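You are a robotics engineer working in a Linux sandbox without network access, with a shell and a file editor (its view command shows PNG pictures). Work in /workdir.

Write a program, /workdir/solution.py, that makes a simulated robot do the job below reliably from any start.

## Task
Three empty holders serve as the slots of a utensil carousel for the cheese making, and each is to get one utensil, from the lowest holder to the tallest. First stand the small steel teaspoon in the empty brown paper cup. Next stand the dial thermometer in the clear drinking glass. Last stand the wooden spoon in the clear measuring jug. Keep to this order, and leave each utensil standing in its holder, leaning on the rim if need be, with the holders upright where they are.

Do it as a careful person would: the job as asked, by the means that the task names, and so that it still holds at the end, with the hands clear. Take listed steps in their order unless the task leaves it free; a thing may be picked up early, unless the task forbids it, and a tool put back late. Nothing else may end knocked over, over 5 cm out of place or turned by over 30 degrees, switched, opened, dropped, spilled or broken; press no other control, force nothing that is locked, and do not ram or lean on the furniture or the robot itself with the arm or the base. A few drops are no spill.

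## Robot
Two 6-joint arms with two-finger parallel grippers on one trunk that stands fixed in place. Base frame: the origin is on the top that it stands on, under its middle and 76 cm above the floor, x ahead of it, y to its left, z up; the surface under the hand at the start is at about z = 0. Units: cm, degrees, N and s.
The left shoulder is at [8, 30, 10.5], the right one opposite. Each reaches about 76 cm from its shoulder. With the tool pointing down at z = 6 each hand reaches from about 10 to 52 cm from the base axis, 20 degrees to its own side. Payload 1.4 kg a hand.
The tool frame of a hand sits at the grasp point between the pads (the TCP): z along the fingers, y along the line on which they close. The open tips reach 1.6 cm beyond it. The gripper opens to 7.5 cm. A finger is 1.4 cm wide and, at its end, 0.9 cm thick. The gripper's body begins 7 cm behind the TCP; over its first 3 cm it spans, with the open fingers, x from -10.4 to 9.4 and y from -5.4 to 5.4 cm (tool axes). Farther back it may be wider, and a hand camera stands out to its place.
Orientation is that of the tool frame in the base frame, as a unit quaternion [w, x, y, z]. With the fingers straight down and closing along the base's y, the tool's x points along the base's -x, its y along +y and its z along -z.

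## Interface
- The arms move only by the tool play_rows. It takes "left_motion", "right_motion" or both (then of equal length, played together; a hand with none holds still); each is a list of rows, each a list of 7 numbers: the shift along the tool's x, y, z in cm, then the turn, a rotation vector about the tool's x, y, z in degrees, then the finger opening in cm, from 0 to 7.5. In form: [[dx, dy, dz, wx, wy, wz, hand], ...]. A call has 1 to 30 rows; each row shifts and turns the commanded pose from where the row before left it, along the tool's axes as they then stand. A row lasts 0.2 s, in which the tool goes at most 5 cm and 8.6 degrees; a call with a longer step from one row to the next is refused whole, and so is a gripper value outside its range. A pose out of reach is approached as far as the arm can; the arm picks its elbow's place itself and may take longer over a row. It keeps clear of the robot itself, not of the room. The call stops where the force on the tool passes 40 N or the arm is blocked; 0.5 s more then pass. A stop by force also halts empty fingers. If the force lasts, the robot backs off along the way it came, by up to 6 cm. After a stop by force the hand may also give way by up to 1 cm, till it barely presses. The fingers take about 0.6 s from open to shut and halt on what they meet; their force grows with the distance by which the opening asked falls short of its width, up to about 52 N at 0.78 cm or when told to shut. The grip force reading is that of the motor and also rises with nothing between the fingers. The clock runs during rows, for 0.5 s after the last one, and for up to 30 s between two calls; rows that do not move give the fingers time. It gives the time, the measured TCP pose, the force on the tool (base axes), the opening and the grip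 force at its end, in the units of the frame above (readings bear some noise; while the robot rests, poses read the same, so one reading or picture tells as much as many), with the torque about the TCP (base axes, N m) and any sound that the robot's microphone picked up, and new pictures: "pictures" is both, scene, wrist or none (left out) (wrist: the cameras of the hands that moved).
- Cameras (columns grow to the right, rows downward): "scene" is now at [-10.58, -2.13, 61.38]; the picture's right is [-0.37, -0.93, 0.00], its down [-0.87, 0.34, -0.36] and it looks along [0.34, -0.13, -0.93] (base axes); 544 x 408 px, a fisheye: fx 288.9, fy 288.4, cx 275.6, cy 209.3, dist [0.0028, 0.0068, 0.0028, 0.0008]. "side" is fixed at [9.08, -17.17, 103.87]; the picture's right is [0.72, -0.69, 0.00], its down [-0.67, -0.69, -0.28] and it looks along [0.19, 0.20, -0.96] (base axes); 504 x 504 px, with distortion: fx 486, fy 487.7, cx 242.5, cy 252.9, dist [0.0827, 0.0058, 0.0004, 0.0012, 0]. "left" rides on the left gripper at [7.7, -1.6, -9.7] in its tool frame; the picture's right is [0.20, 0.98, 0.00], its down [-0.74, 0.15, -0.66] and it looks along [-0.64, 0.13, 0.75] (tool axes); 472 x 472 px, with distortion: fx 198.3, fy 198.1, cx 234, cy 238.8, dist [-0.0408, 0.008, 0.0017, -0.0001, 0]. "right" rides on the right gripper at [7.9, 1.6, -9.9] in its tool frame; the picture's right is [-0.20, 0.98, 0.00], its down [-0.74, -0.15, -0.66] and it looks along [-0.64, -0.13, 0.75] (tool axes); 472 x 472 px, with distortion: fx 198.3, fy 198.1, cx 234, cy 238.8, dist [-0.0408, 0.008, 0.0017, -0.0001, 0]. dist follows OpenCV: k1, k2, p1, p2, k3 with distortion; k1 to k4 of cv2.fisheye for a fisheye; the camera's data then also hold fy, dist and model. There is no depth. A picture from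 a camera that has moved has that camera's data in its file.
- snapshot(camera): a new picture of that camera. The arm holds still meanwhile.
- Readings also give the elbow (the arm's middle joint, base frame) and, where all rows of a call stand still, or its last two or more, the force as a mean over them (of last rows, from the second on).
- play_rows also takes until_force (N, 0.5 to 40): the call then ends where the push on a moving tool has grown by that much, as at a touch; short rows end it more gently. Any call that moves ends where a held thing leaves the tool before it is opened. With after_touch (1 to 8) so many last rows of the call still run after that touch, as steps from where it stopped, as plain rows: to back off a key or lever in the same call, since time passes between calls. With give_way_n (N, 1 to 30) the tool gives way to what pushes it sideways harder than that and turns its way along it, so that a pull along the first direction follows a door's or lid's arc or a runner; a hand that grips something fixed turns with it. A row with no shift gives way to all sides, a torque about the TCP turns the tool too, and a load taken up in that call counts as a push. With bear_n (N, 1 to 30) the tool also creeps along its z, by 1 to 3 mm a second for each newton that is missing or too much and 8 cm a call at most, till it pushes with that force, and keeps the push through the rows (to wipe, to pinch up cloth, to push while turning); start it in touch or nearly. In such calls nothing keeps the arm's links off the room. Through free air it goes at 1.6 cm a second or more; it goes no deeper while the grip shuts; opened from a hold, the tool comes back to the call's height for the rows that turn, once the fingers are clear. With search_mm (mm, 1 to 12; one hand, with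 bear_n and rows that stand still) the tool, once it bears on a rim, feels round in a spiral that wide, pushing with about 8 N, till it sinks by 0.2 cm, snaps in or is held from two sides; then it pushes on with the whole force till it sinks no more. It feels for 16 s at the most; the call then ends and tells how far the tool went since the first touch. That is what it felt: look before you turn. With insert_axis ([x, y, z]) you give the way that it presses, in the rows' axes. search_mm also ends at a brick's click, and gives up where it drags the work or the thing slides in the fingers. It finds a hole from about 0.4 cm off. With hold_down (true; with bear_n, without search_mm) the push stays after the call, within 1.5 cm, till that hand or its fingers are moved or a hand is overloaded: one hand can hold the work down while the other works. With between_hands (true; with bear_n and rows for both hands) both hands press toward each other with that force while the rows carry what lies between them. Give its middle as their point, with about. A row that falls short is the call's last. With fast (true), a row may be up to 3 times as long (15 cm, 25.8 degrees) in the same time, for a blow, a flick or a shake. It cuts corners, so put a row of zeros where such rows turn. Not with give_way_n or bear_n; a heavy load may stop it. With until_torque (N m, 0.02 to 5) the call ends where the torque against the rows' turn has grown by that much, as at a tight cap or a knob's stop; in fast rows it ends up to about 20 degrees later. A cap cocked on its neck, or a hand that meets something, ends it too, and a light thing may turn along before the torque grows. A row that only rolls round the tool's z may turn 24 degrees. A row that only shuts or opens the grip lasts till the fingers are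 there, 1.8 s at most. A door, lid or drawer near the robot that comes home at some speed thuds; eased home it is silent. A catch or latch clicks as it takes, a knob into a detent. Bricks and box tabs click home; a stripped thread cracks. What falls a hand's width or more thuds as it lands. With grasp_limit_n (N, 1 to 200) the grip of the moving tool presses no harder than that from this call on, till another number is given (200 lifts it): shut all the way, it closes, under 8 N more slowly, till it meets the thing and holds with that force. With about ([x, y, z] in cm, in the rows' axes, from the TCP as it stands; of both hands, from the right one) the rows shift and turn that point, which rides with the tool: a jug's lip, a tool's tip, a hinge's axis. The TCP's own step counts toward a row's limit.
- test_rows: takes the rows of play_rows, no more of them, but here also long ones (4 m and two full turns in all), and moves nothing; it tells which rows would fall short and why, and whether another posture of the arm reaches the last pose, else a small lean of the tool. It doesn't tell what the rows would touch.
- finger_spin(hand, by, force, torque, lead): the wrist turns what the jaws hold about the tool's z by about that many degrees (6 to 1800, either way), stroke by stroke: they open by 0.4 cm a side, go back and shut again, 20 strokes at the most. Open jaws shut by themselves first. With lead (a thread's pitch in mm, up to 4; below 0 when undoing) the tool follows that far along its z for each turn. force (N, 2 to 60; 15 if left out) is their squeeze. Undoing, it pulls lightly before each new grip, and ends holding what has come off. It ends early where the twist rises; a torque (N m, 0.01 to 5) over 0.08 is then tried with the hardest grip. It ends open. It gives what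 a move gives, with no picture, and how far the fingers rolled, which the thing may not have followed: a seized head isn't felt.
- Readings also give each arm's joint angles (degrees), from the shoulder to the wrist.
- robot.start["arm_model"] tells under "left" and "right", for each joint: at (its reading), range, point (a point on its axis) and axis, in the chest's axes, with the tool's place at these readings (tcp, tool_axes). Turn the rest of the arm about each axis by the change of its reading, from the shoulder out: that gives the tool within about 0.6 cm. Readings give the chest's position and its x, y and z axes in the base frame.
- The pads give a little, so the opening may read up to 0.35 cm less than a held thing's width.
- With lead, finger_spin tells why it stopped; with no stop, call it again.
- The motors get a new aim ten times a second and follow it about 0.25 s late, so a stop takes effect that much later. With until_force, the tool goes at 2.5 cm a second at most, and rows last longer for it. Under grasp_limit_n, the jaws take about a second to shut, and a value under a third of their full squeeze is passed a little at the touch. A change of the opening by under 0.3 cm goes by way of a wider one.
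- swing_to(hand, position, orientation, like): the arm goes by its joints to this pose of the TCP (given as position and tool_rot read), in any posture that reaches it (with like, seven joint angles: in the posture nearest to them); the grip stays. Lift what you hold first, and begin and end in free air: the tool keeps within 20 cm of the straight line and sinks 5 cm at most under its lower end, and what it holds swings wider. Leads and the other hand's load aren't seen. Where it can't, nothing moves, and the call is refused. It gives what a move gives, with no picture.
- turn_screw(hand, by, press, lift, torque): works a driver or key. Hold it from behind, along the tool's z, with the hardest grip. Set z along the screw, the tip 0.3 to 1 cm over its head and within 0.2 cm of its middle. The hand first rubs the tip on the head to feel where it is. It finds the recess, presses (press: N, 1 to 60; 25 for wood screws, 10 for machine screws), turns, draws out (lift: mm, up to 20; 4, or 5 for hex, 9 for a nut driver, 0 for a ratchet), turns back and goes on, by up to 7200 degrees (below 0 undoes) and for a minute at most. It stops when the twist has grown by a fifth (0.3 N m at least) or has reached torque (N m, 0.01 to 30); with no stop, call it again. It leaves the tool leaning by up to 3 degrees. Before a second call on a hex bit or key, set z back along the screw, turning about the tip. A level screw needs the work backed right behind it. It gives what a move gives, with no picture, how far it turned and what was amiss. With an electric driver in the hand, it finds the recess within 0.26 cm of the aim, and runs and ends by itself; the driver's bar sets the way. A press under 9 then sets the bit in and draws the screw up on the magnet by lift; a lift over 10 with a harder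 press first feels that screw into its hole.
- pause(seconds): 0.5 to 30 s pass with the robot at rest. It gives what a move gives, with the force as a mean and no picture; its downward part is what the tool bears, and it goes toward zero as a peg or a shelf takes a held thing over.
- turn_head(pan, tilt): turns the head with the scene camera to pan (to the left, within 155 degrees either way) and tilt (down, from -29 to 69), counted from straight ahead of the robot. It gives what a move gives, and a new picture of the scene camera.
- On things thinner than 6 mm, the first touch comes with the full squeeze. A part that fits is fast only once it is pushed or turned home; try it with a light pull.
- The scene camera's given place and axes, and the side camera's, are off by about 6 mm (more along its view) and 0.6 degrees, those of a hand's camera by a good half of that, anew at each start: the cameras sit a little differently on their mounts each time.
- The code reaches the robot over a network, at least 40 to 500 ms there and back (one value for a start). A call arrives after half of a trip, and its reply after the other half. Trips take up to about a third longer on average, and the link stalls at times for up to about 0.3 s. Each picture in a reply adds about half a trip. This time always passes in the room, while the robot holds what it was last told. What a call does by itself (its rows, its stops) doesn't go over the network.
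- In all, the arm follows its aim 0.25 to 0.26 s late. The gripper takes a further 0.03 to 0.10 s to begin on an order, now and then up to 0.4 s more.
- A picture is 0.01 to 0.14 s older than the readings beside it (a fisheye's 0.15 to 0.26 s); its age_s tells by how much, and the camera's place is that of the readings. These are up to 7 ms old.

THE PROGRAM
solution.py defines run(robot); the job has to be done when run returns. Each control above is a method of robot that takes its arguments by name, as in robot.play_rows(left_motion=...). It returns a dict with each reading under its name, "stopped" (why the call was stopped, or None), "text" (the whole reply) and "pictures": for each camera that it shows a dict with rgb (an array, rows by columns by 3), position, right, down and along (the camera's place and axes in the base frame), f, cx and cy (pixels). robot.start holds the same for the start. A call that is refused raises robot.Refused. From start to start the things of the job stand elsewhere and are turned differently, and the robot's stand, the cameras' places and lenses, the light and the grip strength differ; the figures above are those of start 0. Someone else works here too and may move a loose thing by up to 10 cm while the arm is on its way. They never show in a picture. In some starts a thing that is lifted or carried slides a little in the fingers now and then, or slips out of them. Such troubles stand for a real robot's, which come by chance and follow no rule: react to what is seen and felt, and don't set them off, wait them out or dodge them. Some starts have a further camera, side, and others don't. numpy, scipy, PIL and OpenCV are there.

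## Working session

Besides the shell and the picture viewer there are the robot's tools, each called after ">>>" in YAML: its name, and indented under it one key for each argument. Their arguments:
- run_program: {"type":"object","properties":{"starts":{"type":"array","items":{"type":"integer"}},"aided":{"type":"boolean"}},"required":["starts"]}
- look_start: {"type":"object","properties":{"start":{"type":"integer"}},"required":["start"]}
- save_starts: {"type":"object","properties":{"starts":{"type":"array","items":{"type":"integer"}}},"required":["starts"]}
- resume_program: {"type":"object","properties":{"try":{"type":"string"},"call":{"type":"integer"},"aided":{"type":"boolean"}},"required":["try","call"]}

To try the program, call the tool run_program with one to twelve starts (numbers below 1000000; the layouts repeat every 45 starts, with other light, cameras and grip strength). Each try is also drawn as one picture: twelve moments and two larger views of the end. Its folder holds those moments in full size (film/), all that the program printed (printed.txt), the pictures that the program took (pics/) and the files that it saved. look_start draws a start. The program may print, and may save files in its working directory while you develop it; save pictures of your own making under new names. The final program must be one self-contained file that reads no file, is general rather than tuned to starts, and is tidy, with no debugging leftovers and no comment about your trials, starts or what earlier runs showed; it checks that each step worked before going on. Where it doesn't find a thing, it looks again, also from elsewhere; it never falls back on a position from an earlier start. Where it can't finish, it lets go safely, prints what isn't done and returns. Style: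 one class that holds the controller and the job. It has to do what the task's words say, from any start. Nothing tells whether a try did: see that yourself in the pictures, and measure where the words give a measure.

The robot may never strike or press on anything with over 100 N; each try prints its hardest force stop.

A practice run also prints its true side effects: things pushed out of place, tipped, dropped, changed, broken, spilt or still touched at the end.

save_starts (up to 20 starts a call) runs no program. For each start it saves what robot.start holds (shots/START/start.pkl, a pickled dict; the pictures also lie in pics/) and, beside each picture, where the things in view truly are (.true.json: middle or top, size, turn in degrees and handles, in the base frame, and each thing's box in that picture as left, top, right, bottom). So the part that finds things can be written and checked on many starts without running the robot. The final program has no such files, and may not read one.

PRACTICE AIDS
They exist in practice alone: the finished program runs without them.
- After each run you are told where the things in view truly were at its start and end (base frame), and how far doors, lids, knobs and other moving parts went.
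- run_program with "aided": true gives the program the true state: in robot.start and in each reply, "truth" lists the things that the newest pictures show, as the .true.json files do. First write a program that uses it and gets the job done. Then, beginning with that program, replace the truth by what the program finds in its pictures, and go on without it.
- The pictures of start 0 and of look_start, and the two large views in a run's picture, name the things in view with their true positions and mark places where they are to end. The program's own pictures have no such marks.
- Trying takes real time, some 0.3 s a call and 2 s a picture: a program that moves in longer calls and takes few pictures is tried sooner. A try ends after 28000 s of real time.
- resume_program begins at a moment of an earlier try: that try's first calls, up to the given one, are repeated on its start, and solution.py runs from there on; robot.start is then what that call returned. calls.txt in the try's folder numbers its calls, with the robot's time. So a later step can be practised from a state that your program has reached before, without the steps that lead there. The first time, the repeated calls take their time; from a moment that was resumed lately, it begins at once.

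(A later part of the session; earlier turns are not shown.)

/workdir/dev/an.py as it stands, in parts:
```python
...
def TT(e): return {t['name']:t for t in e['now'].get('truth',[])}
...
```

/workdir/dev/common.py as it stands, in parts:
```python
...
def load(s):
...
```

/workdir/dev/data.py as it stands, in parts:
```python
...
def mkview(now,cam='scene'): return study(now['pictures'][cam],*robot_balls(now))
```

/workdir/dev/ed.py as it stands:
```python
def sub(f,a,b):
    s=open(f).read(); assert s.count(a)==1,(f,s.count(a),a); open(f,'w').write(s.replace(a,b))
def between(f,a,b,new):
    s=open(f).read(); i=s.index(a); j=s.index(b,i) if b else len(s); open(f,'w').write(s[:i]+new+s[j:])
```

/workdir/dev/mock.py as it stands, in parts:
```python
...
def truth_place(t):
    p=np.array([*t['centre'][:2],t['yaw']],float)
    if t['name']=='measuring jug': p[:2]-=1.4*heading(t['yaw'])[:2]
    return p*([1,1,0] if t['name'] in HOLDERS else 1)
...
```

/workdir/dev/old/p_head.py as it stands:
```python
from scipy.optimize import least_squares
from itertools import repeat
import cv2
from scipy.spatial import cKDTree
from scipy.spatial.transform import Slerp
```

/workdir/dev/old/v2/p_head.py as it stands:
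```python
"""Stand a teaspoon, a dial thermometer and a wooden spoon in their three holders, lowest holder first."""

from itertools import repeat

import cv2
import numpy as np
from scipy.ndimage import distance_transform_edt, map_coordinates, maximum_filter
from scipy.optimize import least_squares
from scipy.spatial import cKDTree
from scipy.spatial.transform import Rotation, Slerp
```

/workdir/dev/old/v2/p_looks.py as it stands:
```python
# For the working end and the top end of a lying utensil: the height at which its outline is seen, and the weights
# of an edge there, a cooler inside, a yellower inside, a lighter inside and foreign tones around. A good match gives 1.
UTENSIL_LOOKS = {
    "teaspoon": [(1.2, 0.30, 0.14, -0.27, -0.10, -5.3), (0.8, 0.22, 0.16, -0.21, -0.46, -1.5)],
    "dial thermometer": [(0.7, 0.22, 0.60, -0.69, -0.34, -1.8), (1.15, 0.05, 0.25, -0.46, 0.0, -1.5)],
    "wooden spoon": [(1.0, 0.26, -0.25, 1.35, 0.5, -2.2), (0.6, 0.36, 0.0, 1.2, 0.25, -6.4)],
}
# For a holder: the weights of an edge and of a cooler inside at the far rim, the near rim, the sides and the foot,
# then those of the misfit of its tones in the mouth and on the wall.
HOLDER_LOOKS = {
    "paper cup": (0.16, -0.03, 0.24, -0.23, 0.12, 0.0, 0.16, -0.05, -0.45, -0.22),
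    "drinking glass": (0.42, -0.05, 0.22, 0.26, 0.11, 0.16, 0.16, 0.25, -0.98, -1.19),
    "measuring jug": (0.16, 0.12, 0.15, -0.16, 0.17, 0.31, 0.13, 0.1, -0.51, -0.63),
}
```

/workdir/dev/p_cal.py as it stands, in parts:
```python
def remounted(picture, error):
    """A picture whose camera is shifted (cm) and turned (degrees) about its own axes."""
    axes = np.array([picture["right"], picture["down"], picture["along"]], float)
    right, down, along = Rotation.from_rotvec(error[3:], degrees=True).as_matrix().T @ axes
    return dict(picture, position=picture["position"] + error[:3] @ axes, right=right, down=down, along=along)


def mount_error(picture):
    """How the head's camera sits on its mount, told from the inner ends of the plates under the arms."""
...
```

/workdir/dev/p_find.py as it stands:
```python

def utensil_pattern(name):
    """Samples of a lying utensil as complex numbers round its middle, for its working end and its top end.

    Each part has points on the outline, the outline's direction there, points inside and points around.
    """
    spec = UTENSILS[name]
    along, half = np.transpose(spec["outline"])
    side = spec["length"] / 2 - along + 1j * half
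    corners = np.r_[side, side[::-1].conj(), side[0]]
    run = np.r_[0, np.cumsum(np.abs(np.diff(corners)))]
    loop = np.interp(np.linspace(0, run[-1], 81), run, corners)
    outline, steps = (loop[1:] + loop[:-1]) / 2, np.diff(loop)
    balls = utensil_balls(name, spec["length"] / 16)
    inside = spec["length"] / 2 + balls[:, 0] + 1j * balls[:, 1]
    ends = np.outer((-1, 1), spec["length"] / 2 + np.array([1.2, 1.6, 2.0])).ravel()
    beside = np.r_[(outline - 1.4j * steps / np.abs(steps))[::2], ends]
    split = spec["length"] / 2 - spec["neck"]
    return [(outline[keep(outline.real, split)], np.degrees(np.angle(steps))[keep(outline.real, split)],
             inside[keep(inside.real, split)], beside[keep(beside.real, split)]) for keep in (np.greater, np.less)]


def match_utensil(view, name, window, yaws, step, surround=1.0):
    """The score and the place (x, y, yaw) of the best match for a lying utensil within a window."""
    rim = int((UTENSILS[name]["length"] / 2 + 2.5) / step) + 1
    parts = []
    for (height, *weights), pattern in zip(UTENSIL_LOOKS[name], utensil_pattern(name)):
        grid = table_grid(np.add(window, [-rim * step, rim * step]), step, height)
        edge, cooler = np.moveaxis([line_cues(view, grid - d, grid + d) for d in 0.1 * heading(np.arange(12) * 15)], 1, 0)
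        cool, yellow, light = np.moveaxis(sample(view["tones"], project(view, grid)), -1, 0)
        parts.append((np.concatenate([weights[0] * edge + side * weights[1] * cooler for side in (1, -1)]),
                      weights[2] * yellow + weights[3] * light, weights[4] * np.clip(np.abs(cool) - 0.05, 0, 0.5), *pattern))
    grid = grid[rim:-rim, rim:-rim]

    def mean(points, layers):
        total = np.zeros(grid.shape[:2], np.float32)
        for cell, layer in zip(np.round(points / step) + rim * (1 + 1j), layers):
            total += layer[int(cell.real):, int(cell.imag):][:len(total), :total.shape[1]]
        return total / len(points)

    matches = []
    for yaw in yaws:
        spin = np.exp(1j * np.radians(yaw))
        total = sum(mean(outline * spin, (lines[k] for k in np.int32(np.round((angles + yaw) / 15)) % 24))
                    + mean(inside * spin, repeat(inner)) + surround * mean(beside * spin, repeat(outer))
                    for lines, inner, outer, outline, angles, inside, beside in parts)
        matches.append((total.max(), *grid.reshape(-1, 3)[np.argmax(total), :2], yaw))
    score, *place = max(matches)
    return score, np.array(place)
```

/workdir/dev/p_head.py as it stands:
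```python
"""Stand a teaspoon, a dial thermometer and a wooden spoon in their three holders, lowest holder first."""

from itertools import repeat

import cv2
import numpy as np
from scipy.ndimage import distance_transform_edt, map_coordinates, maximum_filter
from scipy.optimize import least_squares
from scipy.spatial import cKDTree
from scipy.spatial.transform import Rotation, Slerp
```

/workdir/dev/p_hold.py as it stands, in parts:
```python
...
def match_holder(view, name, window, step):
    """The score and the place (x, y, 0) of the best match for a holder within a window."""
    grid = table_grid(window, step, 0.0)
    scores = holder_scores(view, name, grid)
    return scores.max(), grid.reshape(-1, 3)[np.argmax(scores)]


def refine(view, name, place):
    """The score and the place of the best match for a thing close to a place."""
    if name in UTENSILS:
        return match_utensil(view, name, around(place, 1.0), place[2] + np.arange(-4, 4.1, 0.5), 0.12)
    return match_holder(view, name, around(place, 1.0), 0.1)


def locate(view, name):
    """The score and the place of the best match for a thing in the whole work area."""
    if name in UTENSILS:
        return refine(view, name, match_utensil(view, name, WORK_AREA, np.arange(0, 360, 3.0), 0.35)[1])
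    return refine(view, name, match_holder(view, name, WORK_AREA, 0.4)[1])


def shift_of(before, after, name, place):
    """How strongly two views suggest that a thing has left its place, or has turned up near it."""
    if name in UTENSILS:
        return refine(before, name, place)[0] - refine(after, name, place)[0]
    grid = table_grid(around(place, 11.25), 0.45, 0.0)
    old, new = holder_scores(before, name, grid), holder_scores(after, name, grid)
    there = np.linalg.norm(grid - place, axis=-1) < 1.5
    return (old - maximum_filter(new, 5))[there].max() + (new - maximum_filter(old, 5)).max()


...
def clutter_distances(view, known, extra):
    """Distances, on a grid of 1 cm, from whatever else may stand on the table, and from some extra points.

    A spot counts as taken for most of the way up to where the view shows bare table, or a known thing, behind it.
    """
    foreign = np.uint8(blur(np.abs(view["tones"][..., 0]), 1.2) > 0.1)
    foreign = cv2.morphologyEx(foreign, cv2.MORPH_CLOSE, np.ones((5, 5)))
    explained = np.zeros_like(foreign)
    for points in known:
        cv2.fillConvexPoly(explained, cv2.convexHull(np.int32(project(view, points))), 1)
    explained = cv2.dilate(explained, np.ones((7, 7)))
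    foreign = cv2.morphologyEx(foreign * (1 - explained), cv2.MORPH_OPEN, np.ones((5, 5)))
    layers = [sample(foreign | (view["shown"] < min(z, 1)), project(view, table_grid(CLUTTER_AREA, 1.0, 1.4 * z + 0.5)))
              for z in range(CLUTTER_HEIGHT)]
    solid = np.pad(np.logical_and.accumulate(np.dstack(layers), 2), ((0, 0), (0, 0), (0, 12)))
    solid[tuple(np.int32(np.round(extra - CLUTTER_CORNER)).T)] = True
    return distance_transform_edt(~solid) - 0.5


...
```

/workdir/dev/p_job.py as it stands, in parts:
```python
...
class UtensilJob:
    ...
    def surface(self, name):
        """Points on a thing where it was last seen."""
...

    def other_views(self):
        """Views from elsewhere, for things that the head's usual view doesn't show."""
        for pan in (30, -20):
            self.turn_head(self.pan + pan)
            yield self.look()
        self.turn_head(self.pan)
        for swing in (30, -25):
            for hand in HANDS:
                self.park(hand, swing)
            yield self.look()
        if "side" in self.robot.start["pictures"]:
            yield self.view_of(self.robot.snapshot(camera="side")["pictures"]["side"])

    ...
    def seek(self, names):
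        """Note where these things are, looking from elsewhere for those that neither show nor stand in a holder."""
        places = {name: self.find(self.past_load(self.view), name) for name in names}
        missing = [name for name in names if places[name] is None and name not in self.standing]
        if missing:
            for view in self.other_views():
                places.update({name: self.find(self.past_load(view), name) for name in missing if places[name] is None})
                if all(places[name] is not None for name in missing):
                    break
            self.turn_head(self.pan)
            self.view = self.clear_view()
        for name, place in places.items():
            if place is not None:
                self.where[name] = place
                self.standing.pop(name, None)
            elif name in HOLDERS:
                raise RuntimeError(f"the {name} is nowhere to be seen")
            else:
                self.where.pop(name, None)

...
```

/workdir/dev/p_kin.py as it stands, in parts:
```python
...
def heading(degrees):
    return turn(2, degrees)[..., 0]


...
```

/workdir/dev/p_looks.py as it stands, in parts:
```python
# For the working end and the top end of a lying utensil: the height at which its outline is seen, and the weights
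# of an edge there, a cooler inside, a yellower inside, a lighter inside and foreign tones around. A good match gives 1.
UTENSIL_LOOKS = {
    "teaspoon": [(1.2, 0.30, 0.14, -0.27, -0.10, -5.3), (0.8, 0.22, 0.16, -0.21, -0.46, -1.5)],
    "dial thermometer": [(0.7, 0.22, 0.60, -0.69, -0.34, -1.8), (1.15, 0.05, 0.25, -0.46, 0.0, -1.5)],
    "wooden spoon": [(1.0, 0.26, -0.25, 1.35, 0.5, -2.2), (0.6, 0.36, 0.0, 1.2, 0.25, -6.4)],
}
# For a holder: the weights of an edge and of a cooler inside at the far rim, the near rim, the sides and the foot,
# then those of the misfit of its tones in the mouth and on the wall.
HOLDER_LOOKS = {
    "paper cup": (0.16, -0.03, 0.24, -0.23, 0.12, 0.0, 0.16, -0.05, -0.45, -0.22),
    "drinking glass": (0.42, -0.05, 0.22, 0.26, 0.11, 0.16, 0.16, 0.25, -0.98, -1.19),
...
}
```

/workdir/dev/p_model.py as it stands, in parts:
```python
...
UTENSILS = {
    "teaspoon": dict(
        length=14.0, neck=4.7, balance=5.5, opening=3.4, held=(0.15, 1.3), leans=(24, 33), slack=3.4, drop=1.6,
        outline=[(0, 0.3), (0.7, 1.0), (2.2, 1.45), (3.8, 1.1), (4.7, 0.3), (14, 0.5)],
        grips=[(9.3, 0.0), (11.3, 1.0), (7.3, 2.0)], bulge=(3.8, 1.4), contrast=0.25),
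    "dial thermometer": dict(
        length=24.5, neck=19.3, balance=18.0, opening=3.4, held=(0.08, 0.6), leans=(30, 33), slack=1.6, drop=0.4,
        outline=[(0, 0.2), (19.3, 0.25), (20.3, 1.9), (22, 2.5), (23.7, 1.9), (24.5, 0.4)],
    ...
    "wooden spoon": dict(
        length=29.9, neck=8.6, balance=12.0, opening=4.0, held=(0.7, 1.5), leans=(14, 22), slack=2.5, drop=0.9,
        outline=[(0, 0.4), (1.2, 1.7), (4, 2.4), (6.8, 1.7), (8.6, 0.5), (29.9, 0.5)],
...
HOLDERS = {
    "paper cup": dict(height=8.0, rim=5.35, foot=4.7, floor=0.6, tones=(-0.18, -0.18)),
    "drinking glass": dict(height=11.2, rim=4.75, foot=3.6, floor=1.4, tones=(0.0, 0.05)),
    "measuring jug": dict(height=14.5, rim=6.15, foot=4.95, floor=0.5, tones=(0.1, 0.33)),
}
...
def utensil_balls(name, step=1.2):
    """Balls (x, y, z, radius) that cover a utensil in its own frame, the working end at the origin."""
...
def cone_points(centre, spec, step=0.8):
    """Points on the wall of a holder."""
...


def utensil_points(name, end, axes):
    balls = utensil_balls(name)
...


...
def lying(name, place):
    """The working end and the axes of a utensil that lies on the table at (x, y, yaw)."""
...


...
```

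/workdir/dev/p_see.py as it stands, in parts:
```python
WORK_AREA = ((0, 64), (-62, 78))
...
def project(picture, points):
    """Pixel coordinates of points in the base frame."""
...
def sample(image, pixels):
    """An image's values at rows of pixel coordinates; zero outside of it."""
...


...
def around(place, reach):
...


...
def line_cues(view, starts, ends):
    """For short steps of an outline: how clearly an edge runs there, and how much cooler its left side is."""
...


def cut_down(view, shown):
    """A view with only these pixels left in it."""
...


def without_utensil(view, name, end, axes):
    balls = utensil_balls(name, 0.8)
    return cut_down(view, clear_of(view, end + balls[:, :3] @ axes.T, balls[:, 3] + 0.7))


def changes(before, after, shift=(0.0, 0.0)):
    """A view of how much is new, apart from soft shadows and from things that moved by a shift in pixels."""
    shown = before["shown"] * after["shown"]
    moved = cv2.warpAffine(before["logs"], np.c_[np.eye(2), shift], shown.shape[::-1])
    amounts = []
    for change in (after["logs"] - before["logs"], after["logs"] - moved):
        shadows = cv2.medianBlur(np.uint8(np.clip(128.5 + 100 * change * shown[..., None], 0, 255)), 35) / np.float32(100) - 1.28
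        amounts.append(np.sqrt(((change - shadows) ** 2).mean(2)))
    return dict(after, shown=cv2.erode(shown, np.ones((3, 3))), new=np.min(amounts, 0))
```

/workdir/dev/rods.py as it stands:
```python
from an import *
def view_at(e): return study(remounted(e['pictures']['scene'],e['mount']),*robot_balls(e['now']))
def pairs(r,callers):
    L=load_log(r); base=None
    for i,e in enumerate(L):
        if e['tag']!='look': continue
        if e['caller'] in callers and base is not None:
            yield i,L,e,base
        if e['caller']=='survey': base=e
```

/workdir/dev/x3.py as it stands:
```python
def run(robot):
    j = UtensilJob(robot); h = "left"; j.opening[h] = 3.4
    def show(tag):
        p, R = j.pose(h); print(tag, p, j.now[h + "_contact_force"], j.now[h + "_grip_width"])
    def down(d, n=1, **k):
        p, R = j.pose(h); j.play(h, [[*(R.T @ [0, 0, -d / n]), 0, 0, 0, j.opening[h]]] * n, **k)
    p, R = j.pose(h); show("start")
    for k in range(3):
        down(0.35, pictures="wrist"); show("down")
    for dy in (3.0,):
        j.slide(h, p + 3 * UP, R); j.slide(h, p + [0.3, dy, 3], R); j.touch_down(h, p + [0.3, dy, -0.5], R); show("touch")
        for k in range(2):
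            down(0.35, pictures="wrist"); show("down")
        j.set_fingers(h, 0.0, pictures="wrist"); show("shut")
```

View /tmp/v8.png

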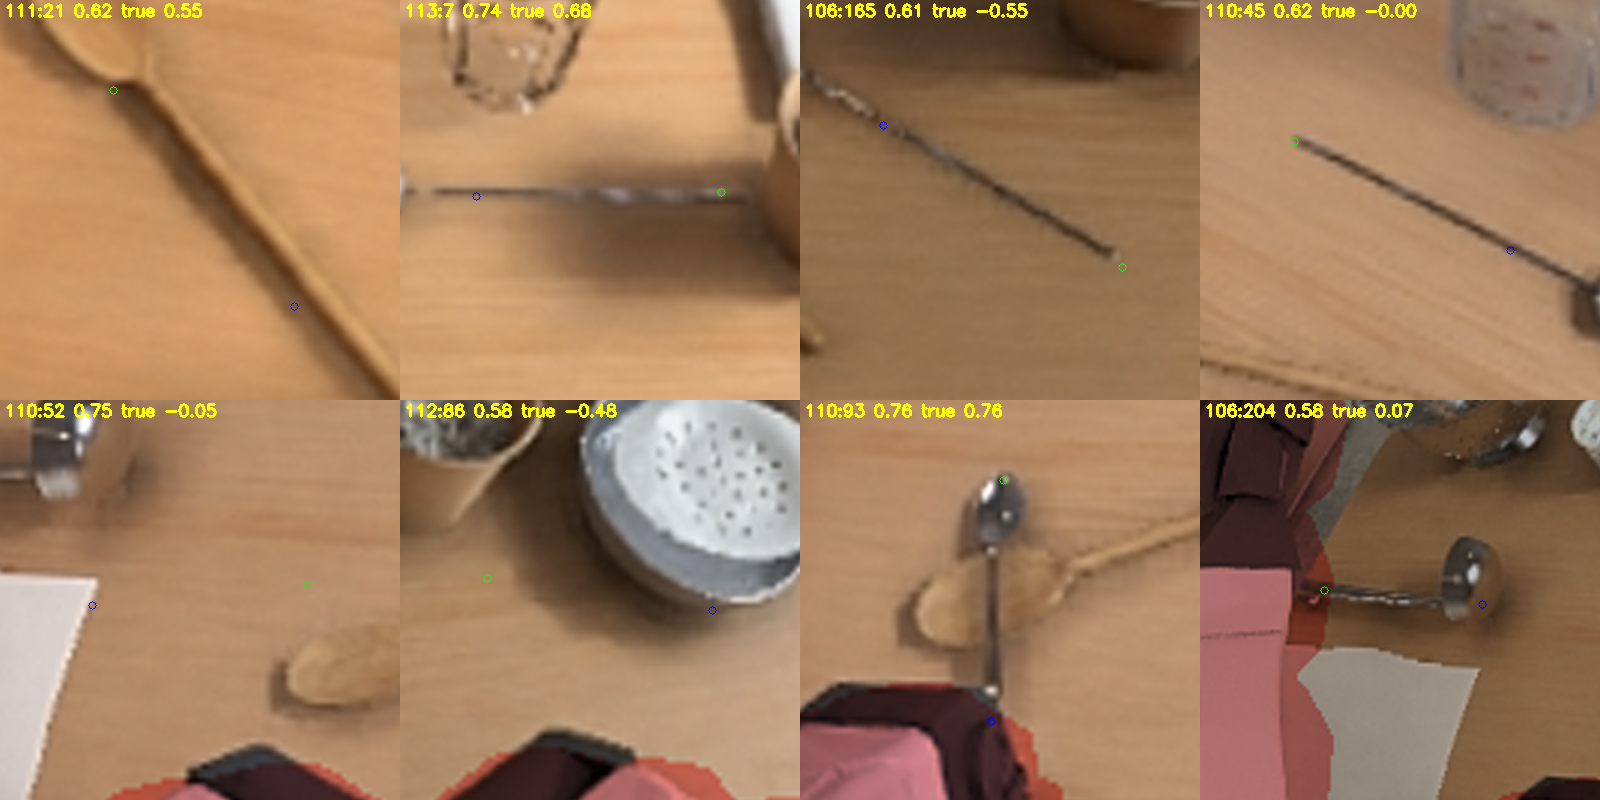

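```bash
cd /workdir/dev; cat data.py mine.py; sed -n 1,200p feat.py | head -50
```

```text
from common import *
import cv2, time, sys
exec(''.join(open('/workdir/dev/'+f).read() for f in ['p_head.py','p_kin.py','p_model.py','p_looks.py','p_see.py','p_find.py','p_hold.py','p_cal.py']))
np.set_printoptions(precision=2,suppress=True,linewidth=200)
def joints(now,hand): return (np.array(now[hand+'_joint angles'])[[0,1,3,4,5,6]]-[0,0,0,0,90,0])*SENSE[hand]
def robot_balls(now):
    parts=[arm_balls(h,joints(now,h),hand_balls(h,now[h+'_grip_width'])) for h in HANDS]
    C=[p[0] for p in parts]; R=[p[1] for p in parts]
    c,r=stand_balls(); C.append(c); R.append(r)
    return np.vstack(C),np.concatenate(R)
def truth_place(t):
    p=np.array([*t['centre'][:2],t['yaw']],float)
    if t['name']=='measuring jug': p[:2]-=1.4*heading(t['yaw'])[:2]
    return p
def cases(kind='all'):
    if kind in('all','shots'):
        for s in sorted(int(x) for x in os.listdir('/workdir/shots')):
            d,T,A=load(s); yield f's{s}',d,T
    if kind in('all','logs'):
        for f in sorted(glob.glob('/workdir/runs/*/log.pkl')):
            if f.split('/')[3]<'007': continue
            for i,e in enumerate(pickle.load(open(f,'rb'))):
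                if e['tag']=='survey' and 'truth' in e['scene']:
                    yield f.split('/')[3][1:].replace('_start','_')+f'.{i}',e['scene'],{t['name']:t for t in e['scene']['truth']}
def mkview(now,cam='scene'): return study(now['pictures'][cam],*robot_balls(now))
from data import *
from multiprocessing import Pool
from scipy.optimize import minimize
cv2.setNumThreads(1)
W0={'teaspoon':[[1.5,.3,-2,-1.2,-13],[2.2,1,-.7,-1.8,-5]],'dial thermometer':[[1.6,4,-4,-3,-9],[.4,1.2,-1,1,-6]],'wooden spoon':[[3.7,-2.9,12,2,-25],[5,-1.1,1.2,1,-30]]}
WW=pickle.load(open('W.pkl','rb')) if os.path.exists('W.pkl') else W0
def feats(v,name,places):
    places=np.array(places,float); spin=np.exp(1j*np.radians(places[:,2]))[:,None]; c=(places[:,0]+1j*places[:,1])[:,None]
    Wd=lambda p:(lambda z:np.stack([z.real,z.imag,np.full(z.shape,0.8)],-1))(c+p*spin)
    F=[]
    for o,a,i,ar in utensil_pattern(name):
        d=np.exp(1j*np.radians(a)); e,k=line_cues(v,Wd(o-0.1*d),Wd(o+0.1*d))
        t=sample(v['tones'],project(v,Wd(i))).mean(1); f=np.clip(abs(sample(v['tones'],project(v,Wd(ar)))[...,0])-0.05,0,.5).mean(1)
        F+=[e.mean(1),k.mean(1),t[:,1],t[:,2],f]
    return np.array(F).T
def one(c):
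    n,d,T=c; v=mkview(d); out={}
    for name in UTENSILS:
        if name not in T: continue
        tp=truth_place(T[name]); L=UTENSILS[name]['length']
        P=np.r_[tp[:2],0.5]+np.linspace(-L/2,L/2,20)[:,None]*heading(tp[2]); vis=sample(v['shown'],project(v,P[None])).mean()
        B,Y,xs,ys=match_utensil(v,name,WORK_AREA,np.arange(0,360,3.0),0.35,[[float(x) for x in w] for w in WW[name]])
        dist=np.hypot(xs[:,None]-tp[0],ys-tp[1]); dy=(Y-tp[2]+180)%360-180
        near=(dist<2.8)&(abs(dy)<8); far=(dist>L/2+1)|((abs(dy)>20))
        i=np.unravel_index(np.argmax(np.where(near,B,-9)),B.shape)
        pos=(xs[i[0]],ys[i[1]],Y[i]) if near.any() and vis>0.85 else None; ts=B[i]
        F=np.where(far,B,-9); neg=[]; fs=F.max(); best=np.unravel_index(np.argmax(B),B.shape)
        for k in range(15):
            i=np.unravel_index(np.argmax(F),B.shape); neg.append((xs[i[0]],ys[i[1]],Y[i])); F[max(i[0]-4,0):i[0]+5,max(i[1]-4,0):i[1]+5]=-9
        out[name]=dict(n=n,vis=vis,pos=pos,neg=neg,X=feats(v,name,([pos] if pos else [])+neg),ts=ts,fs=fs,err=(xs[best[0]]-tp[0],ys[best[1]]-tp[1],dy[best]))
    return out
def report(R):
    for name in UTENSILS:
        r=[o[name] for o in R if name in o]; g=[x for x in r if x['vis']>0.85]; ts=np.array([x['ts'] for x in g]); m=np.median(ts); E=np.array([x['err'] for x in g]); ok=(abs(E)<[3,3,10]).all(1)
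        print(name,len(g),'wrong',(~ok).sum(),'med %.2f'%m,'true',np.sort(ts)[[0,1,2,5]]/m,'false',np.sort([x['fs'] for x in r])[::-1][[0,1,3,10]]/m,'err',E[ok].mean(0),E[ok].std(0))
        print('   low',[(x['n'],round(float(x['ts']/m),2),round(float(x['fs']/m),2)) for x in sorted(g,key=lambda x:x['ts']-x['fs'])[:4]],'high',[(x['n'],np.round(x['neg'][0]).astype(int).tolist()) for x in sorted(r,key=lambda x:-x['fs'])[:4]])
def refit(R,old):
    W={}
    for name in UTENSILS:
        P=np.array([o[name]['X'][0] for o in R if name in o and o[name]['pos']]); N=np.vstack([o[name]['X'][bool(o[name]['pos']):] for o in R+old if name in o])
        X=np.vstack([P,N]); s=np.r_[np.ones(len(P)),-np.ones(len(N))]; sd=X.std(0); Z=np.c_[X/sd,np.ones(len(X))]; wt=np.where(s>0,5,1)
        bounds=[(0,None),(None,None),(None,None),(None,None),(None,0)]*2+[(None,None)]
        if name=='dial thermometer': bounds[8]=(0,0)
        w=minimize(lambda w:(wt*np.maximum(1-s*(Z@w),0)**2).sum()+20*(w[:-1]**2).sum(),np.zeros(11),bounds=bounds).x[:-1]/sd
        W[name]=np.round(w/np.median(P@w),2).reshape(2,5).tolist(); print(name,W[name])
    return W
if __name__=='__main__':
    with Pool(2) as p: R=list(p.imap(one,cases()))
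    report(R)
    old=pickle.load(open('mine.pkl','rb')) if os.path.exists('mine.pkl') else []
    pickle.dump(old+R,open('mine.pkl','wb'))
    pickle.dump(refit(R,old),open('W.pkl','wb'))
from data import *
C=pickle.load(open('cand.pkl','rb'))
def extra(v):
    logs=v['logs']; shown=v['shown']; wood=np.float32(abs(v['cool'])<0.15)*shown
    rel=lambda a,s:(a-blur(a*wood,s)/(blur(wood,s)+1e-3))*shown
    light=rel(logs.mean(2),6); hue=rel(logs[...,1]-(logs[...,0]+logs[...,2])/2,10)
    e=np.abs(slope(logs.mean(2)))**2*(0.7/0.04)**2
    return np.clip(light,-.5,.5),np.clip(hue,-.06,.06)*10,np.float32(e/(e+1)*shown)
def feats(v,X,name,places):
    places=np.array(places); spec=UTENSILS[name]; spin=np.exp(1j*np.radians(places[:,2]))[:,None]; c=(places[:,0]+1j*places[:,1])[:,None]
    W=lambda p:(lambda z:np.stack([z.real,z.imag,np.full(z.shape,0.8)],-1))(c+p*spin)
    S=lambda im,p:sample(np.float32(im),project(v,W(p)))
    F={}
    for tag,(o,a,i,ar) in zip('ht',utensil_pattern(name)):
        d=np.exp(1j*np.radians(a)); e,k=line_cues(v,W(o-0.1*d),W(o+0.1*d))
        F[tag+'edge']=e.mean(1); F[tag+'cooler']=k.mean(1)
        F[tag+'cool']=np.clip(S(v['cool'],i),-.3,.6).mean(1); F[tag+'light']=S(X[0],i).mean(1); F[tag+'hue']=S(X[1],i).mean(1)
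        F[tag+'near']=np.clip(S(v['cool'],o-0.7j*d),0,.5).mean(1); F[tag+'far']=np.clip(abs(S(v['cool'],o-1.6j*d))-0.05,0,.5).mean(1)
        F[tag+'busy']=S(X[2],o-1.6j*d).mean(1)
        F[tag+'ends']=np.clip(S(v['cool'],ar[-3:]),0,.5).mean(1)
    return F
D={n:[] for n in UTENSILS}
for n,d,T in cases():
    v=mkview(d); X=extra(v)
    for name,(pos,neg) in C[n].items():
        pl=([pos] if pos else [])+neg; F=feats(v,X,name,pl); keys=list(F)
        for k,row in enumerate(np.array([F[x] for x in keys]).T): D[name].append((n,bool(pos) and k==0,pl[k],row))
pickle.dump((keys,D),open('feat.pkl','wb'))
```

```bash
cd /workdir/dev; cat > ds.py <<'E'
# dataset of head views with the truth of lying things
from rods import *
def log_cases(pat='*'):
    for f in sorted(glob.glob(f'/workdir/runs/{pat}/log.pkl')):
        tag=f.split('/')[3]
        if tag<'017' or '018'<tag<'021': continue
        L=pickle.load(open(f,'rb')); T={}; last=None
        for i,e in enumerate(L):
            T=dict(T,**TT(e))
            if e['tag']=='look' and e['caller'] in('clear_view','other_views') and not e['held']:
                key=(str({n:t['centre'] for n,t in T.items() if n in UTENSILS}),np.round(e['pictures']['scene']['along'],1).tolist())
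                if key!=last: yield tag[1:].replace('_start','_')+f'.{i}',dict(e['now'],pictures={'scene':remounted(e['pictures']['scene'],e['mount'])}),dict(T),TT(e)
                last=key
def shot_cases():
    for s in range(100):
        d,T,A=load(s); p=d['pictures']['scene']; yield f's{s}',dict(d,pictures={'scene':remounted(p,mount_error(p))}),T,T
if __name__=='__main__':
    C=list(log_cases())+list(shot_cases()); C=[(n,{k:v for k,v in d.items() if k.endswith(('angles','width','pictures'))},T,S) for n,d,T,S in C]
    pickle.dump(C,open('/tmp/ds.pkl','wb')); print(len(C))
E
cat > u1.py <<'E'
from rods import *
from multiprocessing import Pool
cv2.setNumThreads(1)
C=pickle.load(open('/tmp/ds.pkl','rb'))
def seg(v,place,a,b,h):
    al=np.linspace(a,b,10); half=np.interp(al,*np.transpose(UTENSILS['teaspoon']['outline'])); out=[]
    for s in (1,-1):
        P=(np.r_[place[:2],h]+(7-al)[:,None]*heading(place[2])+s*half[:,None]*heading(place[2]+90))[::s]
        out.append(line_cues(v,P[None,:-1],P[None,1:])[0].mean())
    return np.mean(out)
H=np.arange(-0.6,2.6,0.2)
def one(c):
    n,d,T,S=c
    if 'teaspoon' not in S or T['teaspoon']['centre'][2]>0.8: return
    v=mkview(d); sc,p=refine(v,'teaspoon',truth_place(T['teaspoon']))
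    ob=abs(heading(p[2]+90)@(p*[1,1,0]-v['position']))/v['position'][2]
    return n,sc,ob,[[seg(v,p,a,b,h) for h in H] for a,b in ((0.3,2.2),(2.2,4.3),(4.7,7),(7,9.3),(9.3,11.6),(11.6,14))]
with Pool(2) as p: O=[o for o in p.map(one,C) if o]
ob=np.array([o[2] for o in O]); sc=np.array([o[1] for o in O]); E=np.array([o[3] for o in O])
np.set_printoptions(precision=2)
for lo,hi in((0,.15),(.15,.3),(.3,.45),(.45,.6),(.6,2)):
    k=(ob>=lo)&(ob<hi); print(lo,k.sum(),'score',np.percentile(sc[k],[0,20,50]),'best h',H[E[k].mean(0).argmax(1)],'edge',E[k].mean(0).max(1))
print([(o[0],round(float(o[1]),2),round(float(o[2]),2)) for o in sorted(O,key=lambda o:o[1])[:16]])
E
export OMP_NUM_THREADS=1 OPENBLAS_NUM_THREADS=1; time python ds.py; time python u1.py
```

```text
197
0 23 score [0.63 0.95 1.04] best h [1.4 1.4 1.4 1.  0.2 0.6] edge [1.12 1.11 0.64 1.24 1.35 0.89]
0.15 22 score [0.62 0.87 1.01] best h [1.  1.2 1.4 1.  0.6 0.4] edge [1.03 0.92 0.82 1.12 1.16 1.01]
0.3 50 score [0.75 0.95 1.05] best h [1.2 1.2 1.4 1.  0.8 0.6] edge [1.2  1.17 0.82 1.21 1.28 1.11]
0.45 21 score [0.75 0.85 1.  ] best h [1.2 1.2 1.4 1.  0.8 0.6] edge [1.19 1.09 0.82 1.2  1.24 1.12]
0.6 21 score [0.24 0.39 0.58] best h [1.2 1.2 1.6 1.4 0.8 0.6] edge [0.66 0.83 0.51 0.79 1.14 1.09]
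[('s23', 0.24, 0.74), ('s89', 0.27, 0.6), ('s68', 0.3, 0.79), ('s44', 0.32, 0.65), ('s21', 0.39, 0.72), ('s66', 0.49, 0.75), ('21_111.12', 0.51, 0.71), ('21_111.3', 0.53, 0.72), ('21_111.20', 0.55, 0.73), ('21_111.22', 0.57, 0.67), ('21_111.13', 0.58, 0.71), ('21_112.43', 0.62, 0.21), ('21_112.41', 0.63, 0.13), ('21_112.34', 0.64, 0.17), ('21_112.45', 0.67, 0.17), ('21_113.3', 0.68, 0.82)]
real	0m16.800s
user	0m14.310s
sys	0m2.762s

real	0m19.085s
user	0m36.415s
sys	0m0.593s
```

```bash
cd /workdir/dev; python - <<'E'
from ed import *
between('p_see.py','def utensil_pattern(name):','def match_utensil','''def utensil_pattern(name):
    """Samples of a lying utensil as complex numbers round its middle, for each of its parts.

    A part has points on the outline, the outline's direction there, points inside and points around.
    """
    spec = UTENSILS[name]
    along, half = np.transpose(spec["outline"])
    side = spec["length"] / 2 - along + 1j * half
    corners = np.r_[side, side[::-1].conj(), side[0]]
    run = np.r_[0, np.cumsum(np.abs(np.diff(corners)))]
    loop = np.interp(np.linspace(0, run[-1], 81), run, corners)
    outline, steps = (loop[1:] + loop[:-1]) / 2, np.diff(loop)
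    balls = utensil_balls(name, spec["length"] / 16)
    inside = spec["length"] / 2 + balls[:, 0] + 1j * balls[:, 1]
    ends = np.outer((-1, 1), spec["length"] / 2 + np.array([1.2, 1.6, 2.0])).ravel()
    beside = np.r_[(outline - 1.4j * steps / np.abs(steps))[::2], ends]
    borders = [look[0] for look in UTENSIL_LOOKS[name][1:]]
    edge, inner, outer = (np.digitize(spec["length"] / 2 - points.real, borders) for points in (outline, inside, beside))
    return [(outline[edge == part], np.degrees(np.angle(steps[edge == part])), inside[inner == part], beside[outer == part])
            for part in range(len(borders) + 1)]


''')
sub('p_see.py','for (height, *weights), pattern','for (_, height, *weights), pattern')
between('p_looks.py','# For the working end','# For a holder','''# For each part of a lying utensil: where it begins, the height at which its outline is seen, and the weights of an
# edge there, a cooler inside, a yellower inside, a lighter inside and foreign tones around. A good match gives 1.
UTENSIL_LOOKS = {
    "teaspoon": [(0, 1.2, 0.30, 0.14, -0.27, -0.10, -5.3), (4.7, 1.25, 0.11, 0.08, -0.1, -0.23, -0.7),
                 (9.3, 0.7, 0.11, 0.08, -0.1, -0.23, -0.7)],
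    "dial thermometer": [(0, 0.7, 0.22, 0.60, -0.69, -0.34, -1.8), (19.3, 1.15, 0.05, 0.25, -0.46, 0.0, -1.5)],
    "wooden spoon": [(0, 1.0, 0.26, -0.25, 1.35, 0.5, -2.2), (8.6, 0.6, 0.36, 0.0, 1.2, 0.25, -6.4)],
}
''')
for a in ('neck=4.7, ','neck=19.3, ','neck=8.6, '): sub('p_model.py',a,'')
E
grep -n neck p_*.py | grep -v aided
cat > u2.py <<'E'
from rods import *
from multiprocessing import Pool
from scipy.optimize import minimize
cv2.setNumThreads(1)
C=pickle.load(open('/tmp/ds.pkl','rb'))
NAMES=[n for n in UTENSILS if n[:3] in sys.argv[1:]]
if os.path.exists('W2.pkl'): UTENSIL_LOOKS.update(pickle.load(open('W2.pkl','rb')))
def feats(v,name,places):
    places=np.array(places,float); spin=np.exp(1j*np.radians(places[:,2]))[:,None]; c=(places[:,0]+1j*places[:,1])[:,None]; F=[]
    for look,(o,a,i,ar) in zip(UTENSIL_LOOKS[name],utensil_pattern(name)):
        Wd=lambda p:(lambda z:np.stack([z.real,z.imag,np.full(z.shape,look[1])],-1))(c+p*spin)
        d=np.exp(1j*np.radians(a)); e,k=line_cues(v,Wd(o-0.1*d),Wd(o+0.1*d))
        t=sample(v['tones'],project(v,Wd(i))).mean(1); f=np.clip(abs(sample(v['tones'],project(v,Wd(ar)))[...,0])-0.05,0,.5).mean(1)
        F+=[e.mean(1),k.mean(1),t[:,1],t[:,2],f]
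    return np.array(F).T
def one(c):
    n,d,T,S=c; v=mkview(d); out={}; P={}; m=v
    for name in UTENSILS:
        if name in T and T[name]['centre'][2]<1.0: P[name]=refine(v,name,refine(v,name,truth_place(T[name]))[1]); m=without_utensil(m,name,*lying(name,P[name][1]))
    for name in NAMES:
        pos=None
        if name in P:
            L=UTENSILS[name]['length']; tp=P[name][1]; Q=np.r_[tp[:2],0.5]+np.linspace(-L/2,L/2,20)[:,None]*heading(tp[2]); vis=sample(v['shown'],project(v,Q[None])).mean()
            if vis>0.9 and name in S: pos=tp
        neg=[]; mm=m; 
        for k in range(3):
            p=match_utensil(mm,name,WORK_AREA,np.arange(0,360,4.0),0.45)[1]; s,p=refine(mm,name,p); neg.append((s,p,feats(mm,name,[p])[0])); mm=without_utensil(mm,name,*lying(name,p))
        neg.sort(key=lambda x:-x[0])
        out[name]=dict(n=n,ts=P[name][0] if pos is not None else None,X=feats(v,name,[pos])[0] if pos is not None else None,neg=neg)
    return out
if __name__=='__main__':
    with Pool(2) as p: R=p.map(one,C)
    old=pickle.load(open('/tmp/neg.pkl','rb')) if os.path.exists('/tmp/neg.pkl') else []
    pickle.dump(old+R,open('/tmp/neg.pkl','wb')); W={}
    np.set_printoptions(precision=2)
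    for name in NAMES:
        r=[o[name] for o in R]; g=sorted([x for x in r if x['ts'] is not None],key=lambda x:x['ts']); b=sorted(r,key=lambda x:-x['neg'][0][0])
        print(name,len(g),'low',[(x['n'],round(float(x['ts']),2)) for x in g[:8]]); print('  high',[(x['n'],round(float(x['neg'][0][0]),2),np.int32(x['neg'][0][1]).tolist()) for x in b[:8]])
        Pp=np.array([x['X'] for x in g]); N=np.array([f for o in R+old if name in o for _,_,f in o[name]['neg']])
        print('  median',np.median(Pp,0),'\n  lowest',Pp[0],Pp[2])
        X=np.vstack([Pp,N]); s=np.r_[np.ones(len(Pp)),-np.ones(len(N))]; sd=X.std(0); Z=np.c_[X/sd,np.ones(len(X))]; wt=np.where(s>0,3,1); k=X.shape[1]//5
        bounds=[(0,None),(None,None),(None,None),(None,None),(None,0)]*k+[(None,None)]
        if name=='dial thermometer': bounds[8]=(0,0)
        w=minimize(lambda w:(wt*np.maximum(1-s*(Z@w),0)**2).sum()+20*(w[:-1]**2).sum(),np.zeros(5*k+1),bounds=bounds).x[:-1]/sd; w=np.round(w/np.median(Pp@w),2)
        W[name]=[(*l[:2],*row) for l,row in zip(UTENSIL_LOOKS[name],w.reshape(k,5).tolist())]; print('  ',W[name],'new true',np.sort(Pp@w)[:4],'false',np.sort(N@w)[::-1][:4])
    pickle.dump(dict(UTENSIL_LOOKS,**W),open('W2.pkl','wb'))
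E
export OMP_NUM_THREADS=1 OPENBLAS_NUM_THREADS=1; rm -f W2.pkl /tmp/neg.pkl; time python u2.py tea
```

```text
p_find.py:19:    split = spec["length"] / 2 - spec["neck"]
p_model.py:9:        length=14.0, neck=4.7, balance=5.5, opening=3.4, held=(0.15, 1.3), leans=(24, 33), slack=3.4, drop=1.6,
p_model.py:13:        length=24.5, neck=19.3, balance=18.0, opening=3.4, held=(0.08, 0.6), leans=(30, 33), slack=1.6, drop=0.4,
p_model.py:17:        length=29.9, neck=8.6, balance=12.0, opening=4.0, held=(0.7, 1.5), leans=(14, 22), slack=2.5, drop=0.9,
teaspoon 119 low [('21_111.12', 0.5), ('21_111.20', 0.53), ('21_111.3', 0.55), ('21_111.22', 0.56), ('21_111.13', 0.58), ('21_113.3', 0.67), ('21_111.10', 0.71), ('21_113.10', 0.71)]
  high [('s26', 0.76, [40, 64, 237]), ('s44', 0.75, [50, 39, 351]), ('s59', 0.65, [42, 56, 44]), ('s10', 0.64, [54, 29, 185]), ('17_104.28', 0.62, [31, 74, 92]), ('s9', 0.6, [47, -11, 155]), ('17_104.65', 0.59, [31, 74, 92]), ('17_104.3', 0.58, [31, 74, 92])]
  median [ 0.65  1.02 -0.31 -0.23  0.    0.67  0.44 -0.15 -0.23  0.  ] 
  lowest [ 0.21  0.34 -0.27 -0.14  0.01  0.54  0.11 -0.04 -0.16  0.03] [ 0.18  0.38 -0.3  -0.16  0.01  0.56  0.08 -0.04 -0.16  0.03]
   [(1.2, 0.3, 0.17, 0.3, -1.2, -0.55, -2.04), (0.8, 0.22, 0.1, 0.16, 0.9, -0.42, -1.57)] new true [0.54 0.55 0.56 0.57] false [0.85 0.85 0.69 0.63]Traceback (most recent call last):
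  File "<stdin>", line 2, in <module>
  File "/workdir/dev/ed.py", line 4, in between
    s=open(f).read(); i=s.index(a); j=s.index(b,i) if b else len(s); open(f,'w').write(s[:i]+new+s[j:])
                        ~~~~~~~^^^
ValueError: substring not found

real	6m32.768s
user	12m35.898s
sys	0m9.890s
```

```bash
cd /workdir/dev; python - <<'E'
from ed import *
between('p_find.py','def utensil_pattern(name):','def match_utensil','''def utensil_pattern(name):
    """Samples of a lying utensil as complex numbers round its middle, for each of its parts.

    A part has points on the outline, the outline's direction there, points inside and points around.
    """
    spec = UTENSILS[name]
    along, half = np.transpose(spec["outline"])
    side = spec["length"] / 2 - along + 1j * half
    corners = np.r_[side, side[::-1].conj(), side[0]]
    run = np.r_[0, np.cumsum(np.abs(np.diff(corners)))]
    loop = np.interp(np.linspace(0, run[-1], 81), run, corners)
    outline, steps = (loop[1:] + loop[:-1]) / 2, np.diff(loop)
    balls = utensil_balls(name, spec["length"] / 16)
    inside = spec["length"] / 2 + balls[:, 0] + 1j * balls[:, 1]
    ends = np.outer((-1, 1), spec["length"] / 2 + np.array([1.2, 1.6, 2.0])).ravel()
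    beside = np.r_[(outline - 1.4j * steps / np.abs(steps))[::2], ends]
    borders = [look[0] for look in UTENSIL_LOOKS[name][1:]]
    edge, inner, outer = (np.digitize(spec["length"] / 2 - points.real, borders) for points in (outline, inside, beside))
    return [(outline[edge == part], np.degrees(np.angle(steps[edge == part])), inside[inner == part], beside[outer == part])
            for part in range(len(borders) + 1)]


''')
sub('p_find.py','for (height, *weights), pattern','for (_, height, *weights), pattern')
between('p_looks.py','# For the working end','# For a holder','''# For each part of a lying utensil: where it begins, the height at which its outline is seen, and the weights of an
# edge there, a cooler inside, a yellower inside, a lighter inside and foreign tones around. A good match gives 1.
UTENSIL_LOOKS = {
    "teaspoon": [(0, 1.15, 0.30, 0.14, -0.27, -0.10, -5.3), (4.7, 1.3, 0.11, 0.08, -0.1, -0.23, -0.7),
                 (9.3, 0.65, 0.11, 0.08, -0.1, -0.23, -0.7)],
    "dial thermometer": [(0, 0.7, 0.22, 0.60, -0.69, -0.34, -1.8), (19.3, 1.15, 0.05, 0.25, -0.46, 0.0, -1.5)],
    "wooden spoon": [(0, 1.0, 0.26, -0.25, 1.35, 0.5, -2.2), (8.6, 0.6, 0.36, 0.0, 1.2, 0.25, -6.4)],
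}
''')
for a in ('neck=4.7, ','neck=19.3, ','neck=8.6, '): sub('p_model.py',a,'')
E
cat > u3.py <<'E'
from rods import *
from PIL import Image
C={c[0]:c for c in pickle.load(open('/tmp/ds.pkl','rb'))}; tiles=[]; name='teaspoon'
for a in sys.argv[1:]:
    n,d,T,S=C[a]; v=mkview(d); sc,p=refine(v,name,refine(v,name,truth_place(T[name]))[1]); c=project(v,p*[1,1,0]); S=9
    M=np.float32([[S,0,260-S*c[0]],[0,S,260-S*c[1]]]); im=cv2.warpAffine(v['rgb'],M,(520,520),flags=cv2.INTER_CUBIC)
    for look,(o,_,_,_) in zip(UTENSIL_LOOKS[name],utensil_pattern(name)):
        z=p[0]+1j*p[1]+o*np.exp(1j*np.radians(p[2]))
        for q in project(v,np.stack([z.real,z.imag,0*z.real+look[1]],1))*S+M[:,2]: cv2.circle(im,tuple(np.int32(q).tolist()),1,(0,255,0),-1)
    cv2.putText(im,'%s %.2f'%(a,sc),(4,16),0,0.55,(255,255,0),2); tiles.append(im); print(a,sc,p,truth_place(T[name]))
Image.fromarray(np.hstack(tiles)).save('/tmp/v8.png')
E
python u3.py 21_111.12 21_111.20 21_113.3
```

```text
21_111.12 0.53280526 [  21.1  -38.2 -158.5] [  21.7  -38.5 -158. ]
21_111.20 0.55598176 [  20.9  -38.1 -160. ] [  21.7  -38.5 -158. ]
21_113.3 0.70403135 [  19.5  -44.  -155. ] [  19.6  -44.  -156. ]
```

View /tmp/v8.png

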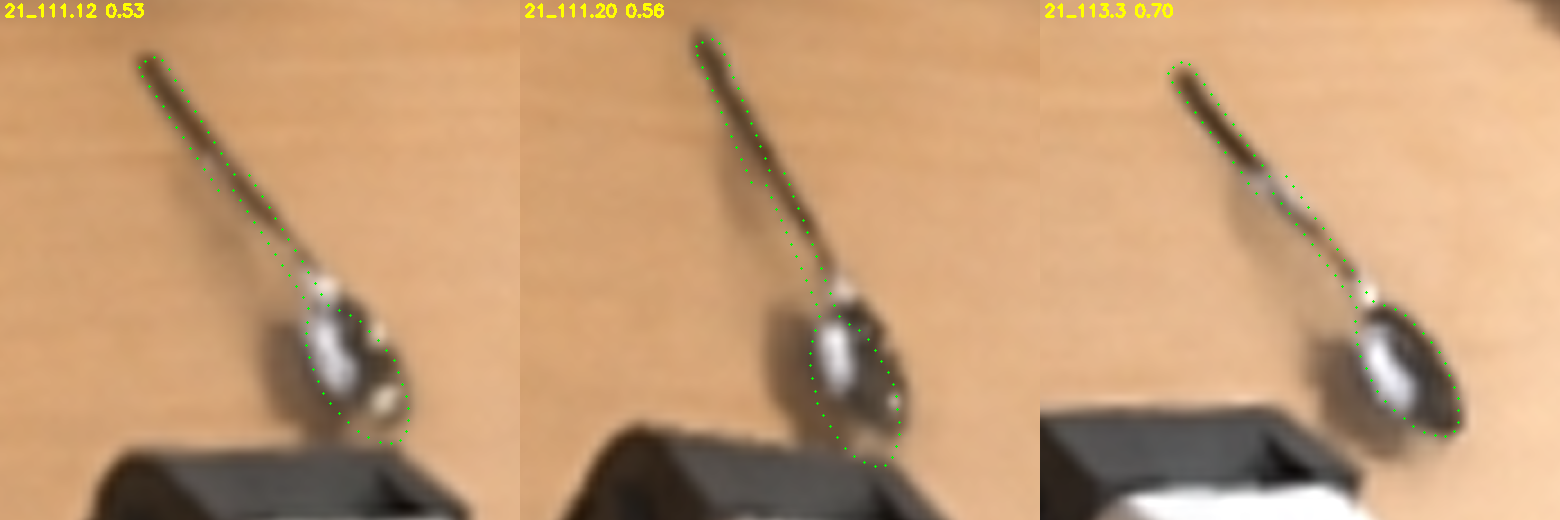

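```bash
cd /workdir/dev; cp -r p_*.py old/v2/ 2>/dev/null; mkdir -p old/v3; cp p_*.py old/v3/; python - <<'E'
from ed import *
between('p_see.py','def without_utensil','def changes','''def without(view, surfaces):
    """A view with things cut out of it, each given by points on its surface."""
    covered = np.zeros(view["shown"].shape, np.uint8)
    for points in surfaces:
        cv2.fillConvexPoly(covered, cv2.convexHull(np.int32(project(view, points))), 1)
    return cut_down(view, 1 - cv2.dilate(covered, np.ones((7, 7))))


''')
sub('p_find.py','''def match_utensil(''','''def remoteness(places, window):
    """What is taken off the score of a match for lying far from the middle of a window."""
    return 0.01 * np.maximum(np.linalg.norm(places[..., :2] - np.mean(window, 1), axis=-1) - 30, 0)


def match_utensil(''')
sub('p_find.py','''    grid = grid[rim:-rim, rim:-rim]
''','''    grid = grid[rim:-rim, rim:-rim]
    remote = remoteness(grid, window)
''')
sub('p_find.py','''for lines, inner, outer, outline, angles, inside, beside in parts)
''','''for lines, inner, outer, outline, angles, inside, beside in parts) - remote
''')
between('p_hold.py','def locate(','def shift_of','''def locate_holder(view, name):
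    """The score and the place of the best match for a holder in the whole work area."""
    return refine(view, name, match_holder(view, name, WORK_AREA, 0.4)[1])


def locate_utensil(view, name, middle):
    """The score and the place of the best match for a lying utensil; it is expected in front of the holders' middle."""
    window = (-8, 58), (middle[1] - 72, middle[1] + 72)
    score, place = refine(view, name, match_utensil(view, name, window, np.arange(0, 360, 3.0), 0.35)[1])
    return score - remoteness(place, window), place


''')
sub('p_hold.py','''    explained = np.zeros_like(foreign)
    for points in known:
        cv2.fillConvexPoly(explained, cv2.convexHull(np.int32(project(view, points))), 1)
    explained = cv2.dilate(explained, np.ones((7, 7)))
    foreign = cv2.morphologyEx(foreign * (1 - explained), cv2.MORPH_OPEN, np.ones((5, 5)))
''','''    foreign = cv2.morphologyEx(foreign * np.uint8(without(view, known)["shown"]), cv2.MORPH_OPEN, np.ones((5, 5)))
''')
s=open('u2.py').read()
s=s.replace("m=without_utensil(m,name,*lying(name,P[name][1]))","m=without(m,[utensil_points(name,*lying(name,P[name][1]))])\n    m=without(m,[cone_points(truth_place(T[h])*[1,1,0],HOLDERS[h]) for h in HOLDERS if h in T]); mid=T['drinking glass']['centre']; win=(-8,58),(mid[1]-72,mid[1]+72)")
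s=s.replace("for k in range(3):","for k in range(2):").replace("match_utensil(mm,name,WORK_AREA,","match_utensil(mm,name,win,").replace("neg.append((s,p,feats(mm,name,[p])[0])); mm=without_utensil(mm,name,*lying(name,p))","neg.append((s-remoteness(p,win),p,feats(mm,name,[p])[0]*(1-remoteness(p,win)/0.6))); mm=without(mm,[utensil_points(name,*lying(name,p))])")
s=s.replace("R=p.map(one,C)","R=p.map(one,[c for c in C if all(t['centre'][2]<3 for k,t in c[2].items() if k in UTENSILS)])")
open('u2.py','w').write(s)
E
export OMP_NUM_THREADS=1 OPENBLAS_NUM_THREADS=1; rm -f W2.pkl /tmp/neg.pkl; time python u2.py tea
```

```text
teaspoon 119 low [('21_111.12', 0.53), ('21_111.20', 0.56), ('21_111.22', 0.58), ('21_111.13', 0.58), ('21_111.3', 0.6), ('21_113.3', 0.7), ('21_113.10', 0.74), ('21_111.10', 0.75)]
  high [('s61', 0.57, [-7, 16, 265]), ('s15', 0.56, [-7, -16, 95]), ('s44', 0.5, [50, 39, 354]), ('s79', 0.49, [3, 4, 279]), ('s10', 0.48, [54, 29, 185]), ('21_110.62', 0.47, [23, 31, 31]), ('s42', 0.46, [45, 43, 187]), ('21_110.88', 0.43, [20, 33, 13])]
  median [ 1.13  1.07 -0.31 -0.23  0.    0.98  0.43 -0.12 -0.25  0.    1.15  0.73 -0.19 -0.33  0.  ] 
  lowest [ 0.63  0.58 -0.22 -0.13  0.02  0.56 -0.03 -0.1  -0.14  0.    1.24 -0.34 -0.06 -0.36  0.  ] [ 0.91  0.39 -0.31 -0.22  0.03  0.42  0.1  -0.13 -0.16  0.    1.13 -0.49 -0.07 -0.35  0.  ]
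   [(0, 1.15, 0.21, 0.13, -0.32, -0.18, 0.0), (4.7, 1.3, 0.15, 0.04, 0.0, -0.13, -0.95), (9.3, 0.65, 0.18, 0.02, -0.03, -0.3, -1.75)] new true [0.71 0.73 0.74 0.75] false [0.53 0.52 0.49 0.47]
real	4m45.792s
user	8m58.847s
sys	0m11.027s
```

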